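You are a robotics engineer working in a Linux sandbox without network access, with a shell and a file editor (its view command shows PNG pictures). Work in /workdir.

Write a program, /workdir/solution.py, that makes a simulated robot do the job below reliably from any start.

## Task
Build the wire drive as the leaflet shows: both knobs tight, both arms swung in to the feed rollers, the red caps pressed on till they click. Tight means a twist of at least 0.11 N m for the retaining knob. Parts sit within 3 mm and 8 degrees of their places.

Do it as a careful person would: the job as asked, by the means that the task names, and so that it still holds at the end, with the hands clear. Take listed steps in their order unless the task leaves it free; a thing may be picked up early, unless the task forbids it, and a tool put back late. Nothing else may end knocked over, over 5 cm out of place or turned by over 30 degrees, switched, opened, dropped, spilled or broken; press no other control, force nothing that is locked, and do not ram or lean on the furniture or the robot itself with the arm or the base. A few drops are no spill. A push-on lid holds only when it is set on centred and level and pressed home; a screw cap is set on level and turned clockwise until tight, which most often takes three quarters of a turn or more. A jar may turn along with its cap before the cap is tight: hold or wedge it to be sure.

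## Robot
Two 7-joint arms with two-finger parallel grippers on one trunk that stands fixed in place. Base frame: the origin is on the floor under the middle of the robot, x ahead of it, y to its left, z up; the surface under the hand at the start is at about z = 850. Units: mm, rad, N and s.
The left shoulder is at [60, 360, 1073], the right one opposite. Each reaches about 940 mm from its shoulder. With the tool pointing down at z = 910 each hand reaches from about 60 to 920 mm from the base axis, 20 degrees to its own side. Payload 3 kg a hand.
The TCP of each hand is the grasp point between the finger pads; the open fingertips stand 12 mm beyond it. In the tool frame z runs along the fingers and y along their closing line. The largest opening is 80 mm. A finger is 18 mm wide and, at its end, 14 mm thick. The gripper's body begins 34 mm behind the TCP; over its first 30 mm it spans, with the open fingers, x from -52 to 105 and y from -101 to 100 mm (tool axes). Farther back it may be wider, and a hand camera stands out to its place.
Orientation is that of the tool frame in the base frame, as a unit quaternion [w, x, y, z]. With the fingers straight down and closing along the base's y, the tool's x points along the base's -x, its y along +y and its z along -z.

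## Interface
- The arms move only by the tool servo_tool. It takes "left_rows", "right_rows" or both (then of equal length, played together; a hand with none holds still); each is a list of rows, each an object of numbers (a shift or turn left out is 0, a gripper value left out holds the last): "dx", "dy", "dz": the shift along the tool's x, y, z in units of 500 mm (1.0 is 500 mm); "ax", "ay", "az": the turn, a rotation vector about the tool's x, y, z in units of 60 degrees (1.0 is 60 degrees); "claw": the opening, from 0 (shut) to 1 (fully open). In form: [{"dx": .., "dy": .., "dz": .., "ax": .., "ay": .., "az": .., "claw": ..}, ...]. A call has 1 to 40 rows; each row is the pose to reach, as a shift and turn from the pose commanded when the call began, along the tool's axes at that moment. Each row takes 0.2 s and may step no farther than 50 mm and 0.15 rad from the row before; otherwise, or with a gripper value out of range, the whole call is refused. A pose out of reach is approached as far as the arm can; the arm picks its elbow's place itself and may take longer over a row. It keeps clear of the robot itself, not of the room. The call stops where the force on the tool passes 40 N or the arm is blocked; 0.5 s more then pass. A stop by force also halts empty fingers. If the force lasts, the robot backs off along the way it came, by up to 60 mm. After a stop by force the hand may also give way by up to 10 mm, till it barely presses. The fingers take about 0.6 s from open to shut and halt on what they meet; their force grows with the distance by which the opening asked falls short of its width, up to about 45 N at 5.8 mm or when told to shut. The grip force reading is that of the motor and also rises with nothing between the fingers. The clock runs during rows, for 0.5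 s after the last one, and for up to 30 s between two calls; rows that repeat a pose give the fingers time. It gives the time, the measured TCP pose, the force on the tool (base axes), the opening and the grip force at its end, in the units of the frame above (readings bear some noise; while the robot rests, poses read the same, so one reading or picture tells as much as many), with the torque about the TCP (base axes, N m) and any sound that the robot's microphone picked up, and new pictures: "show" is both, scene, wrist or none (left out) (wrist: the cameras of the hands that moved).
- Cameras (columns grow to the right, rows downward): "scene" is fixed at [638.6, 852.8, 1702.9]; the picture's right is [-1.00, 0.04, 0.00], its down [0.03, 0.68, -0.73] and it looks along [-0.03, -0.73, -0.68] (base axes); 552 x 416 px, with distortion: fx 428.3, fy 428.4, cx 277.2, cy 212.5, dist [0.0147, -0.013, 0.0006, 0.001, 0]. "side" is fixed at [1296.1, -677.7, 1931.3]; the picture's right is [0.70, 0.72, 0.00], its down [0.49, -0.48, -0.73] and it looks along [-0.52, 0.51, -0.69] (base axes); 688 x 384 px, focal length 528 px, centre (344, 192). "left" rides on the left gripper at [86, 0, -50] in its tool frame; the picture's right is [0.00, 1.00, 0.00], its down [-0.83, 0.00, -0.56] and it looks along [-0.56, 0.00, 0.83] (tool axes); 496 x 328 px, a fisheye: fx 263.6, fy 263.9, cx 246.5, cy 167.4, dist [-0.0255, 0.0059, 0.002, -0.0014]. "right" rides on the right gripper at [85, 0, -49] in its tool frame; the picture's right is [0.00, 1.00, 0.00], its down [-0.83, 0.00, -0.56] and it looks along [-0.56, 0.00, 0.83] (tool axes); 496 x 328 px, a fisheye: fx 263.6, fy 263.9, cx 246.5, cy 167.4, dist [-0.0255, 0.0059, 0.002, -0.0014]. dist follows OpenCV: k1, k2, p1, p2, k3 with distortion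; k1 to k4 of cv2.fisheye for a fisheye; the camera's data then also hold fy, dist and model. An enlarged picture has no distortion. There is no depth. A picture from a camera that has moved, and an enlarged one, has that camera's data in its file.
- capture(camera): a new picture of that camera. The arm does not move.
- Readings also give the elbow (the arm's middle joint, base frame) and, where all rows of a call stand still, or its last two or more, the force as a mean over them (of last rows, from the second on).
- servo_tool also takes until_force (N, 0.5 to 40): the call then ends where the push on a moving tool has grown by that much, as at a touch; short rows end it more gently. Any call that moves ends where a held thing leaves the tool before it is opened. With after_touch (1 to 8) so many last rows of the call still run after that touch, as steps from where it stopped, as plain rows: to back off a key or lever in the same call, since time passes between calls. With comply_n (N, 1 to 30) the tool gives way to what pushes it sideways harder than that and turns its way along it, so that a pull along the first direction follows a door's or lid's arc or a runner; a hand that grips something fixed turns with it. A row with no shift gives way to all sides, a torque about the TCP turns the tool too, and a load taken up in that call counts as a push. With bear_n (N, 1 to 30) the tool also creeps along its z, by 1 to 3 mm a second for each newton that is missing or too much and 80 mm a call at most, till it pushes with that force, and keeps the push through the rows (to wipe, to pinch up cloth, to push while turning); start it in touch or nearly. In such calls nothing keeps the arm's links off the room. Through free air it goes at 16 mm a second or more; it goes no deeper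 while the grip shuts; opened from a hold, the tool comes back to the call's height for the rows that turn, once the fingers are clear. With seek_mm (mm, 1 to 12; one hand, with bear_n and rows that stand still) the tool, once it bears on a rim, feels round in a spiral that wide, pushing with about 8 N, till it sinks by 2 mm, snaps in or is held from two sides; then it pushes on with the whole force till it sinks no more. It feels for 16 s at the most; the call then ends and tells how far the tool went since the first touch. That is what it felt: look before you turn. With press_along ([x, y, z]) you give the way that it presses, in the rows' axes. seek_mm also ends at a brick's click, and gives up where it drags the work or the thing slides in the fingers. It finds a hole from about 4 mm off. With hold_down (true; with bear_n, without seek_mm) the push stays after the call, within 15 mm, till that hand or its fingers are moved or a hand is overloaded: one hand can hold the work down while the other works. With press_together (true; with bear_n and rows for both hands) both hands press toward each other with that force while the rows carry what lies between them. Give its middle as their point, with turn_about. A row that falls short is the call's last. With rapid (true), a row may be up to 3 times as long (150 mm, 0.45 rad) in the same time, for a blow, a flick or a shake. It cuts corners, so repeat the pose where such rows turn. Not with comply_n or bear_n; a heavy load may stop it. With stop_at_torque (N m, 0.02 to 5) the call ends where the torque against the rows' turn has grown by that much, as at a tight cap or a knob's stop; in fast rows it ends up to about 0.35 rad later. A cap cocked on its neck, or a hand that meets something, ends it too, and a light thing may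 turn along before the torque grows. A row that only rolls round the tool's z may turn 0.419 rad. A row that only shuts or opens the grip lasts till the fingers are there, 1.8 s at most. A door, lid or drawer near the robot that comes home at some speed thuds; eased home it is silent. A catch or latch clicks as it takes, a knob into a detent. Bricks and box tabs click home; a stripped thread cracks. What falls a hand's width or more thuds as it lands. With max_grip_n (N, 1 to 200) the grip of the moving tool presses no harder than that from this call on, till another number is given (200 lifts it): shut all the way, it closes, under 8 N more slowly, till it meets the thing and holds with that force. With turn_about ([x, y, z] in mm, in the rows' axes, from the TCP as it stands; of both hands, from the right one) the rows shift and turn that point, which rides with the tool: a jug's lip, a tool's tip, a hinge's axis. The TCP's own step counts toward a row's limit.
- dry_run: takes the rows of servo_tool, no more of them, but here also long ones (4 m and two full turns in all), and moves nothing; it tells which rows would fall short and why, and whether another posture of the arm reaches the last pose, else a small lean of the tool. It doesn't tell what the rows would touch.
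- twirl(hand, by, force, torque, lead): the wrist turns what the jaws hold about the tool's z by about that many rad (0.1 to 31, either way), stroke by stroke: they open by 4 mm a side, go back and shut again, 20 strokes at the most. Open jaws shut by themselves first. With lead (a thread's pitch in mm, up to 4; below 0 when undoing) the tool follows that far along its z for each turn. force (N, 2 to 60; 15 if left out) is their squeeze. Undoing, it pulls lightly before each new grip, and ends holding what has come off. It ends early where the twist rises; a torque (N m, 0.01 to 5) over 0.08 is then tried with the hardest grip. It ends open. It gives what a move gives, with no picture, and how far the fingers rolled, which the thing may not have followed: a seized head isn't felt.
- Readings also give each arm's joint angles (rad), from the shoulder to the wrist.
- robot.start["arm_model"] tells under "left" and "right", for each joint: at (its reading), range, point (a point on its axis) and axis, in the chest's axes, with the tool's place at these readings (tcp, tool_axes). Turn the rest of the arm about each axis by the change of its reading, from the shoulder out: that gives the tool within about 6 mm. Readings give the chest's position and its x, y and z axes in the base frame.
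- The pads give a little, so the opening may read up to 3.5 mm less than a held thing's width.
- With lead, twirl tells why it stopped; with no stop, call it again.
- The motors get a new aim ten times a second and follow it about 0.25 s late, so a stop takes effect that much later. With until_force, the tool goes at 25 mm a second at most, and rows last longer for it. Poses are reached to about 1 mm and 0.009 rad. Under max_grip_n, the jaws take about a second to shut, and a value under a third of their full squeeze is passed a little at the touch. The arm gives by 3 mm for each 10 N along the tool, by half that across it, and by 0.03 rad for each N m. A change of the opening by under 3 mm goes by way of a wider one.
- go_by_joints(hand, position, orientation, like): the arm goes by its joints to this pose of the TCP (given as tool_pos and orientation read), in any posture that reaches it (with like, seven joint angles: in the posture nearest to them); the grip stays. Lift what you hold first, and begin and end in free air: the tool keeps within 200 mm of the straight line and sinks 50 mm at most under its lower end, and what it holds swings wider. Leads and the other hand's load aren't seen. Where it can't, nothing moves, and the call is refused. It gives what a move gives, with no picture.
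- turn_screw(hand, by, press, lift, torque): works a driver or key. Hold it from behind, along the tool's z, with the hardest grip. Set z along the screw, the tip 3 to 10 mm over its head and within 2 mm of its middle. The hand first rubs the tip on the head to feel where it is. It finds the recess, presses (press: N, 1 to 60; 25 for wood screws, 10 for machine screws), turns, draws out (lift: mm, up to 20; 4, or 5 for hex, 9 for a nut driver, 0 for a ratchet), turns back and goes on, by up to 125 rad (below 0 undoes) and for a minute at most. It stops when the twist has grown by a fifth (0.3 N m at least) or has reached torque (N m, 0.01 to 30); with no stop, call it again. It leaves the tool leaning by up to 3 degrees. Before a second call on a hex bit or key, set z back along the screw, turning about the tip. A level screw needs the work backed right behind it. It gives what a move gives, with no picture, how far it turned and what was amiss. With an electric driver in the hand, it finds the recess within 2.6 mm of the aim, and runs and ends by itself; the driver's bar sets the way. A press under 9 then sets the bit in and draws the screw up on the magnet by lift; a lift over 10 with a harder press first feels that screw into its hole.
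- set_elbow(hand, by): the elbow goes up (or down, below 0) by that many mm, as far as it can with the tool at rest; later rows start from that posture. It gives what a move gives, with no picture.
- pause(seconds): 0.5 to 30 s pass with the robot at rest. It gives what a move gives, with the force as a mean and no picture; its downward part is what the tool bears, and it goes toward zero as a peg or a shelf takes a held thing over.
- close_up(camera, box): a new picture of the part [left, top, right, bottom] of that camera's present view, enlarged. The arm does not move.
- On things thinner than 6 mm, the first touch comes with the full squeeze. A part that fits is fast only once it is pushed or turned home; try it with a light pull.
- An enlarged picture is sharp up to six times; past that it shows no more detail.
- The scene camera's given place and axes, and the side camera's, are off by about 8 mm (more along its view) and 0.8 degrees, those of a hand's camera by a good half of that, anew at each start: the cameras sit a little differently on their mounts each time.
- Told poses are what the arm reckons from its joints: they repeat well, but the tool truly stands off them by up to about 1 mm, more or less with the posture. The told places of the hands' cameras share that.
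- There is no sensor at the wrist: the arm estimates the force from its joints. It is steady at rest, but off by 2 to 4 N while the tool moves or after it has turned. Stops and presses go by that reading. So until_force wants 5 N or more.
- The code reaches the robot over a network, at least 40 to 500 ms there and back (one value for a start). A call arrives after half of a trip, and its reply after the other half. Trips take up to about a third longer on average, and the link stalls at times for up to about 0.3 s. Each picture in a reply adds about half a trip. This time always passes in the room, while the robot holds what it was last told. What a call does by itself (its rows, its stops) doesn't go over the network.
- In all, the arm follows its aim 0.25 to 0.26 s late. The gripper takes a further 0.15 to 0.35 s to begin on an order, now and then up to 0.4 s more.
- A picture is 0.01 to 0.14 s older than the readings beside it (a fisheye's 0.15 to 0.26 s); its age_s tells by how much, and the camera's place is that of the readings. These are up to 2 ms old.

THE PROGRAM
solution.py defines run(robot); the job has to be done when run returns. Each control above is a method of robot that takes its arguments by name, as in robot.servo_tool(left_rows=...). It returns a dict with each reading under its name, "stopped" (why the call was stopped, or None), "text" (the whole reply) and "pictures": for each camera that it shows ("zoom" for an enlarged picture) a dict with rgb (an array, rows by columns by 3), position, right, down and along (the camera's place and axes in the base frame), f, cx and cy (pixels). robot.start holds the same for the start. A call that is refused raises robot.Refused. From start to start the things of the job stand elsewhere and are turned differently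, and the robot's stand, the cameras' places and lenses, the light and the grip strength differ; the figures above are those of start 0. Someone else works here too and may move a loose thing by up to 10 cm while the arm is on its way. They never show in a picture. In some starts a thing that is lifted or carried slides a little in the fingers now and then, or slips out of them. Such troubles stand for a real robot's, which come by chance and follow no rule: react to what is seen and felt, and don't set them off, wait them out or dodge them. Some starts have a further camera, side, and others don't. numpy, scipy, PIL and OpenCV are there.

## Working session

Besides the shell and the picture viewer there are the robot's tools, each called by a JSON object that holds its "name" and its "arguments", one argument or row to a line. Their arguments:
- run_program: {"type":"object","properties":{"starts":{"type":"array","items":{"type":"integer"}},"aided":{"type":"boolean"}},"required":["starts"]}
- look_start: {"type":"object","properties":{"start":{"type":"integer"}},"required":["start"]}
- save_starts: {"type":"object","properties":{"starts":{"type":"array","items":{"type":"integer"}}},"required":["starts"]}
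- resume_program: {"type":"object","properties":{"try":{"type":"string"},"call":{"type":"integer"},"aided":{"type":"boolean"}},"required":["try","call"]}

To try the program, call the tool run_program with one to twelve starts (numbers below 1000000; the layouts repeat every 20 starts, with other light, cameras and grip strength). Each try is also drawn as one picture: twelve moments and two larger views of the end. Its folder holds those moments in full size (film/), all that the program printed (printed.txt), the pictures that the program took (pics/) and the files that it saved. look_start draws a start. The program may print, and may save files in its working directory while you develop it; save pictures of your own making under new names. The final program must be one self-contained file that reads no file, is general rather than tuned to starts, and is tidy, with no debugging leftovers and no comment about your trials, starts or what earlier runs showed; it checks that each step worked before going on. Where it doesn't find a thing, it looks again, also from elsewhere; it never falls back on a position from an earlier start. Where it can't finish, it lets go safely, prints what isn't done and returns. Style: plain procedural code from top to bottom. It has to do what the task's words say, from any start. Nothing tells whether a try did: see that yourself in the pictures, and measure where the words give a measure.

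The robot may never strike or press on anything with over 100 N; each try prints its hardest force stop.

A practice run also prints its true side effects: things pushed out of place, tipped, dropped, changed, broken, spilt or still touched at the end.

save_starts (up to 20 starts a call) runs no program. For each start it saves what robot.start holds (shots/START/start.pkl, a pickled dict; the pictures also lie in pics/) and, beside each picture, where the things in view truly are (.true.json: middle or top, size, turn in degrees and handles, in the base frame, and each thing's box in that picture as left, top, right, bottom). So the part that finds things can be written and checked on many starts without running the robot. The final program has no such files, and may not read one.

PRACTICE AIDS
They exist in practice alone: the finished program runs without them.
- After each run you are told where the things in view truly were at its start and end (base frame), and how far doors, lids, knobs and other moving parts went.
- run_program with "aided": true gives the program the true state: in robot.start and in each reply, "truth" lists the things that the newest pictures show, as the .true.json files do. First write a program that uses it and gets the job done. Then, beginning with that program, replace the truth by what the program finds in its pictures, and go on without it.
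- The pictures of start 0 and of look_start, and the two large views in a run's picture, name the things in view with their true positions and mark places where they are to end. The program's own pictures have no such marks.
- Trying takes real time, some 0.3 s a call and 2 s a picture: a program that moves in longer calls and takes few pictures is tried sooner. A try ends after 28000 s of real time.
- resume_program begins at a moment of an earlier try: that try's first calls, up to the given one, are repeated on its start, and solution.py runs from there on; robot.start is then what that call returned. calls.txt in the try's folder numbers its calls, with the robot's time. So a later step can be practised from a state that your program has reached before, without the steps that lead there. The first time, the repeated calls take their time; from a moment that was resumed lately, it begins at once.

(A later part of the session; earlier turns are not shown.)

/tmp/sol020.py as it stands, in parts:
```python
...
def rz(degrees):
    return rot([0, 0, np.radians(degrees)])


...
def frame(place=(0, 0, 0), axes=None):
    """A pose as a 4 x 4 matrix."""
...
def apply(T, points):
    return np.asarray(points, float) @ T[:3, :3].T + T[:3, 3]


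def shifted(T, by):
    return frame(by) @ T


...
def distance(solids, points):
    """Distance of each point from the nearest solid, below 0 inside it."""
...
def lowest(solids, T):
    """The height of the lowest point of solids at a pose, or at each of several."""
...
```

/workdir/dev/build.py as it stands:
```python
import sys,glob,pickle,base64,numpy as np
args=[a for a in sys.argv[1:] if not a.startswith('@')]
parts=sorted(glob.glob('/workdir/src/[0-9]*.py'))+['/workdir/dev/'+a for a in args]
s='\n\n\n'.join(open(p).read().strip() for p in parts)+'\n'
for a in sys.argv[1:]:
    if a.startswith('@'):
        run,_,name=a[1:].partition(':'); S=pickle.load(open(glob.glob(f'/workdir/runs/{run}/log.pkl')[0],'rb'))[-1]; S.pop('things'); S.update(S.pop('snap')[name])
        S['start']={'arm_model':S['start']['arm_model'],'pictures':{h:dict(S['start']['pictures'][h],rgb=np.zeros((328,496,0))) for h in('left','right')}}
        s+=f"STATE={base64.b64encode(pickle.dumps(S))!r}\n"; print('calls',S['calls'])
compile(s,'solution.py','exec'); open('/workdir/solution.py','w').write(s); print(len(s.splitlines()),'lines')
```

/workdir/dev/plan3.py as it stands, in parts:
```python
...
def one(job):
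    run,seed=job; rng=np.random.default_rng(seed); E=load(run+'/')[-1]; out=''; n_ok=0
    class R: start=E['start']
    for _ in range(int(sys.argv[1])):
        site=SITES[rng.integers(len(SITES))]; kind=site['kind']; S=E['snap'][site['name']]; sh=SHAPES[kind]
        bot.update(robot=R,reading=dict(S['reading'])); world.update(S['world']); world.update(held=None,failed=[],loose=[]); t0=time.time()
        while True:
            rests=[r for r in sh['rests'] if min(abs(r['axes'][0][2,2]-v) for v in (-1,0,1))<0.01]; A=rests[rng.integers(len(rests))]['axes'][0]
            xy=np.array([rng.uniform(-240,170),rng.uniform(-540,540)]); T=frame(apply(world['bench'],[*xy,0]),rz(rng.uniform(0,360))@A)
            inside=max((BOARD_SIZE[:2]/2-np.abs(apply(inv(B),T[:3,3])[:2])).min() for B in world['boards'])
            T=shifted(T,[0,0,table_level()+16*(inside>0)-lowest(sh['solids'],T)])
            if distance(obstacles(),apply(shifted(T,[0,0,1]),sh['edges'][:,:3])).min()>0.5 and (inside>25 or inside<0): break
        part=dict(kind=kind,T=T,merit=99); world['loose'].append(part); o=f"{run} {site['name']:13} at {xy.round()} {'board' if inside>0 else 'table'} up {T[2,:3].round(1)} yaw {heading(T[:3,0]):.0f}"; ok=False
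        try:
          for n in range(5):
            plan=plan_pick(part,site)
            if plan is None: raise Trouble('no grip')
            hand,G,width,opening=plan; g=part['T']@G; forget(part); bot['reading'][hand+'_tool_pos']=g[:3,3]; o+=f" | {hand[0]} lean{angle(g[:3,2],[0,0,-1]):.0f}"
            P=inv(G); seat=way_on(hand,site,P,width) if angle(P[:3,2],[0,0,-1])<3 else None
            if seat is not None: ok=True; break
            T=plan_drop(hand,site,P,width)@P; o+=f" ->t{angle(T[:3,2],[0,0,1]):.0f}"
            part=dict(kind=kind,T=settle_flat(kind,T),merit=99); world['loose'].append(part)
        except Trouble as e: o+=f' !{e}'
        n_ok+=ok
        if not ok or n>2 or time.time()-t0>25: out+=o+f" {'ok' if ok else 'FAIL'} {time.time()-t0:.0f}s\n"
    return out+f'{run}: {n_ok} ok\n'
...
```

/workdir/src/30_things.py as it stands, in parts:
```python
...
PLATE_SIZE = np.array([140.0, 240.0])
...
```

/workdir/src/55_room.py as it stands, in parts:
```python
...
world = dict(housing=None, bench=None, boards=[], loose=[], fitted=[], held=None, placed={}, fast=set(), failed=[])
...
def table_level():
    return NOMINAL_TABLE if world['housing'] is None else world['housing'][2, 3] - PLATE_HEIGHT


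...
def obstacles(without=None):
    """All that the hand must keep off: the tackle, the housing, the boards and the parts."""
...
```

```bash
cd /workdir && export OMP_NUM_THREADS=1 OPENBLAS_NUM_THREADS=1; python3 - <<'E'
s=open('dev/plan3.py').read()
a=s.index("            xy=np.array"); b=s.index("        part=dict(kind=kind,T=T,merit=99)")
s=s[:a]+'''            xy=np.array([rng.uniform(-110,110),rng.uniform(-160,160)]); T=frame(apply(world['bench'],[*xy,0]),rz(rng.uniform(0,360))@A)
            inside=(PLATE_SIZE/2-np.abs(xy)).min()
            T=shifted(T,[0,0,table_level()+50*(inside>0)-lowest(sh['solids'],T)])
            if distance(obstacles(),apply(shifted(T,[0,0,1]),sh['edges'][:,:3])).min()>0.5 and (inside>12 or inside<0): break
'''+s[b:]
s=s.replace("'board' if inside>0","'plate' if inside>0")
open('dev/plan4.py','w').write(s)
E
time timeout 570 python3 dev/plan4.py 30 029_start124 029_start138 2>&1 | cut -c1-190
```

```text
029_start124 second arm    at [-77. 151.] table up [ 0. -1.  0.] yaw -40 !no grip FAIL 18s
029_start124: 29 ok
029_start138 first knob    at [  23. -149.] table up [ 0.  0. -1.] yaw 155 | r lean18 ->t180 | r lean36 ->t96 | r lean42 ->t15 | r lean0 ok 12s
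029_start138: 30 ok
real	3m28.745s
user	6m23.752s
sys	0m0.336s
```

```bash
cd /workdir && python3 dev/build.py && python3 - <<'E'
import ast,collections,re
s=open('solution.py').read(); t=ast.parse(s)
names=collections.Counter(n.id for n in ast.walk(t) if isinstance(n,ast.Name) and isinstance(n.ctx,ast.Load))
for n in t.body:
    if isinstance(n,ast.FunctionDef):
        if names[n.name]==0: print('unused fn',n.name)
        st={x.id for x in ast.walk(n) if isinstance(x,ast.Name) and isinstance(x.ctx,ast.Store)}|{a.arg for a in n.args.args}
        ld={x.id for x in ast.walk(n) if isinstance(x,ast.Name) and isinstance(x.ctx,ast.Load)}
        if st-ld-{'_'}: print('unused local',n.name,st-ld-{'_'})
    if isinstance(n,ast.Assign):
        for x in ast.walk(n):
            if isinstance(x,ast.Name) and isinstance(x.ctx,ast.Store) and names[x.id]==0: print('unused const',x.id)
print([n.name for n in t.body if isinstance(n,ast.FunctionDef) and not ast.get_docstring(n)])
L=s.splitlines(); print(sum(len(l)>120 for l in L),'long lines', max(map(len,L)))
for k in 'shrink','two_faced','handled','lens','heard': print(k,len(re.findall(k,s)))
E
python3 -c "import black" ; python3 -c "import pyflakes"; python3 -c "import yapf"; awk 'length>120 {print FILENAME":"FNR}' src/*.py | tr '\n' ' '
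```

```text
1963 lines
unused fn back_project
unused fn force
unused fn run
['rot', 'rotvec', 'rx', 'ry', 'rz', 'unit', 'norm', 'inv', 'apply', 'shifted', 'angle', 'heading', 'wrap', 'edge_rows', 'placed', 'block', 'teeth', 'cylinder', 'box', 'moved', 'stud', 'drum', 'make_housing', 'make_guide', 'make_pinion', 'make_gear', 'wheel', 'make_roller', 'make_knob', 'make_arm', 'make_cap', 'sample', 'is_toothed', 'connect', 'call', 'tool', 'gap', 'force', 'joints', 'shoulder', 'go', 'grip', 'camera', 'finger_solids', 'finger_points', 'table_level', 'solids_of', 'middle_of', 'seat_of', 'move_housing', 'near', 'bearing', 'look', 'is_round', 'tinted', 'clash', 'forget', 'missing', 'plan_pick', 'picture_of', 'is_held', 'check_held', 'pick', 'fitted_solids', 'height_of', 'is_home', 'run']
74 long lines 153
shrink 4
two_faced 6
handled 3
lens 15
heard 6
src/30_things.py:13 src/30_things.py:31 src/30_things.py:33 src/30_things.py:44 src/30_things.py:55 src/30_things.py:75 src/30_things.py:86 src/30_things.py:97 src/30_things.py:98 src/30_things.py:103 src/30_things.py:106 src/30_things.py:113 src/30_things.py:115 src/30_things.py:156 src/30_things.py:158 src/40_fit.py:31 src/45_scan.py:9 src/45_scan.py:13 src/45_scan.py:48 src/45_scan.py:62 src/55_room.py:11 src/55_room.py:17 src/55_room.py:25 src/55_room.py:61 src/55_room.py:63 src/55_room.py:84 src/55_room.py:106 src/55_room.py:116 src/60_calibrate.py:11 src/60_calibrate.py:26 src/60_calibrate.py:33 src/60_calibrate.py:51 src/60_calibrate.py:54 src/60_calibrate.py:60 src/60_calibrate.py:63 src/60_calibrate.py:79 src/65_find.py:31 src/65_find.py:38 src/65_find.py:51 src/65_find.py:73 src/65_find.py:95 src/65_find.py:108 src/65_find.py:126 src/65_find.py:128 src/65_find.py:136 src/65_find.py:143 src/65_find.py:155 src/65_find.py:160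 src/65_find.py:187 src/65_find.py:189 src/65_find.py:208 src/65_find.py:213 src/65_find.py:280 src/65_find.py:299 src/70_plan.py:43 src/70_plan.py:70 src/70_plan.py:90 src/70_plan.py:100 src/70_plan.py:104 src/70_plan.py:114 src/70_plan.py:137 src/70_plan.py:156 src/70_plan.py:162 src/70_plan.py:168 src/70_plan.py:191 src/75_handle.py:28 src/75_handle.py:30 src/75_handle.py:33 src/80_install.py:23 src/80_install.py:30 src/80_install.py:42 src/80_install.py:66 src/80_install.py:94 src/80_install.py:95 Traceback (most recent call last):
  File "<string>", line 1, in <module>
    import black
ModuleNotFoundError: No module named 'black'
Traceback (most recent call last):
  File "<string>", line 1, in <module>
    import pyflakes
ModuleNotFoundError: No module named 'pyflakes'
Traceback (most recent call last):
  File "<string>", line 1, in <module>
    import yapf
ModuleNotFoundError: No module named 'yapf'
```

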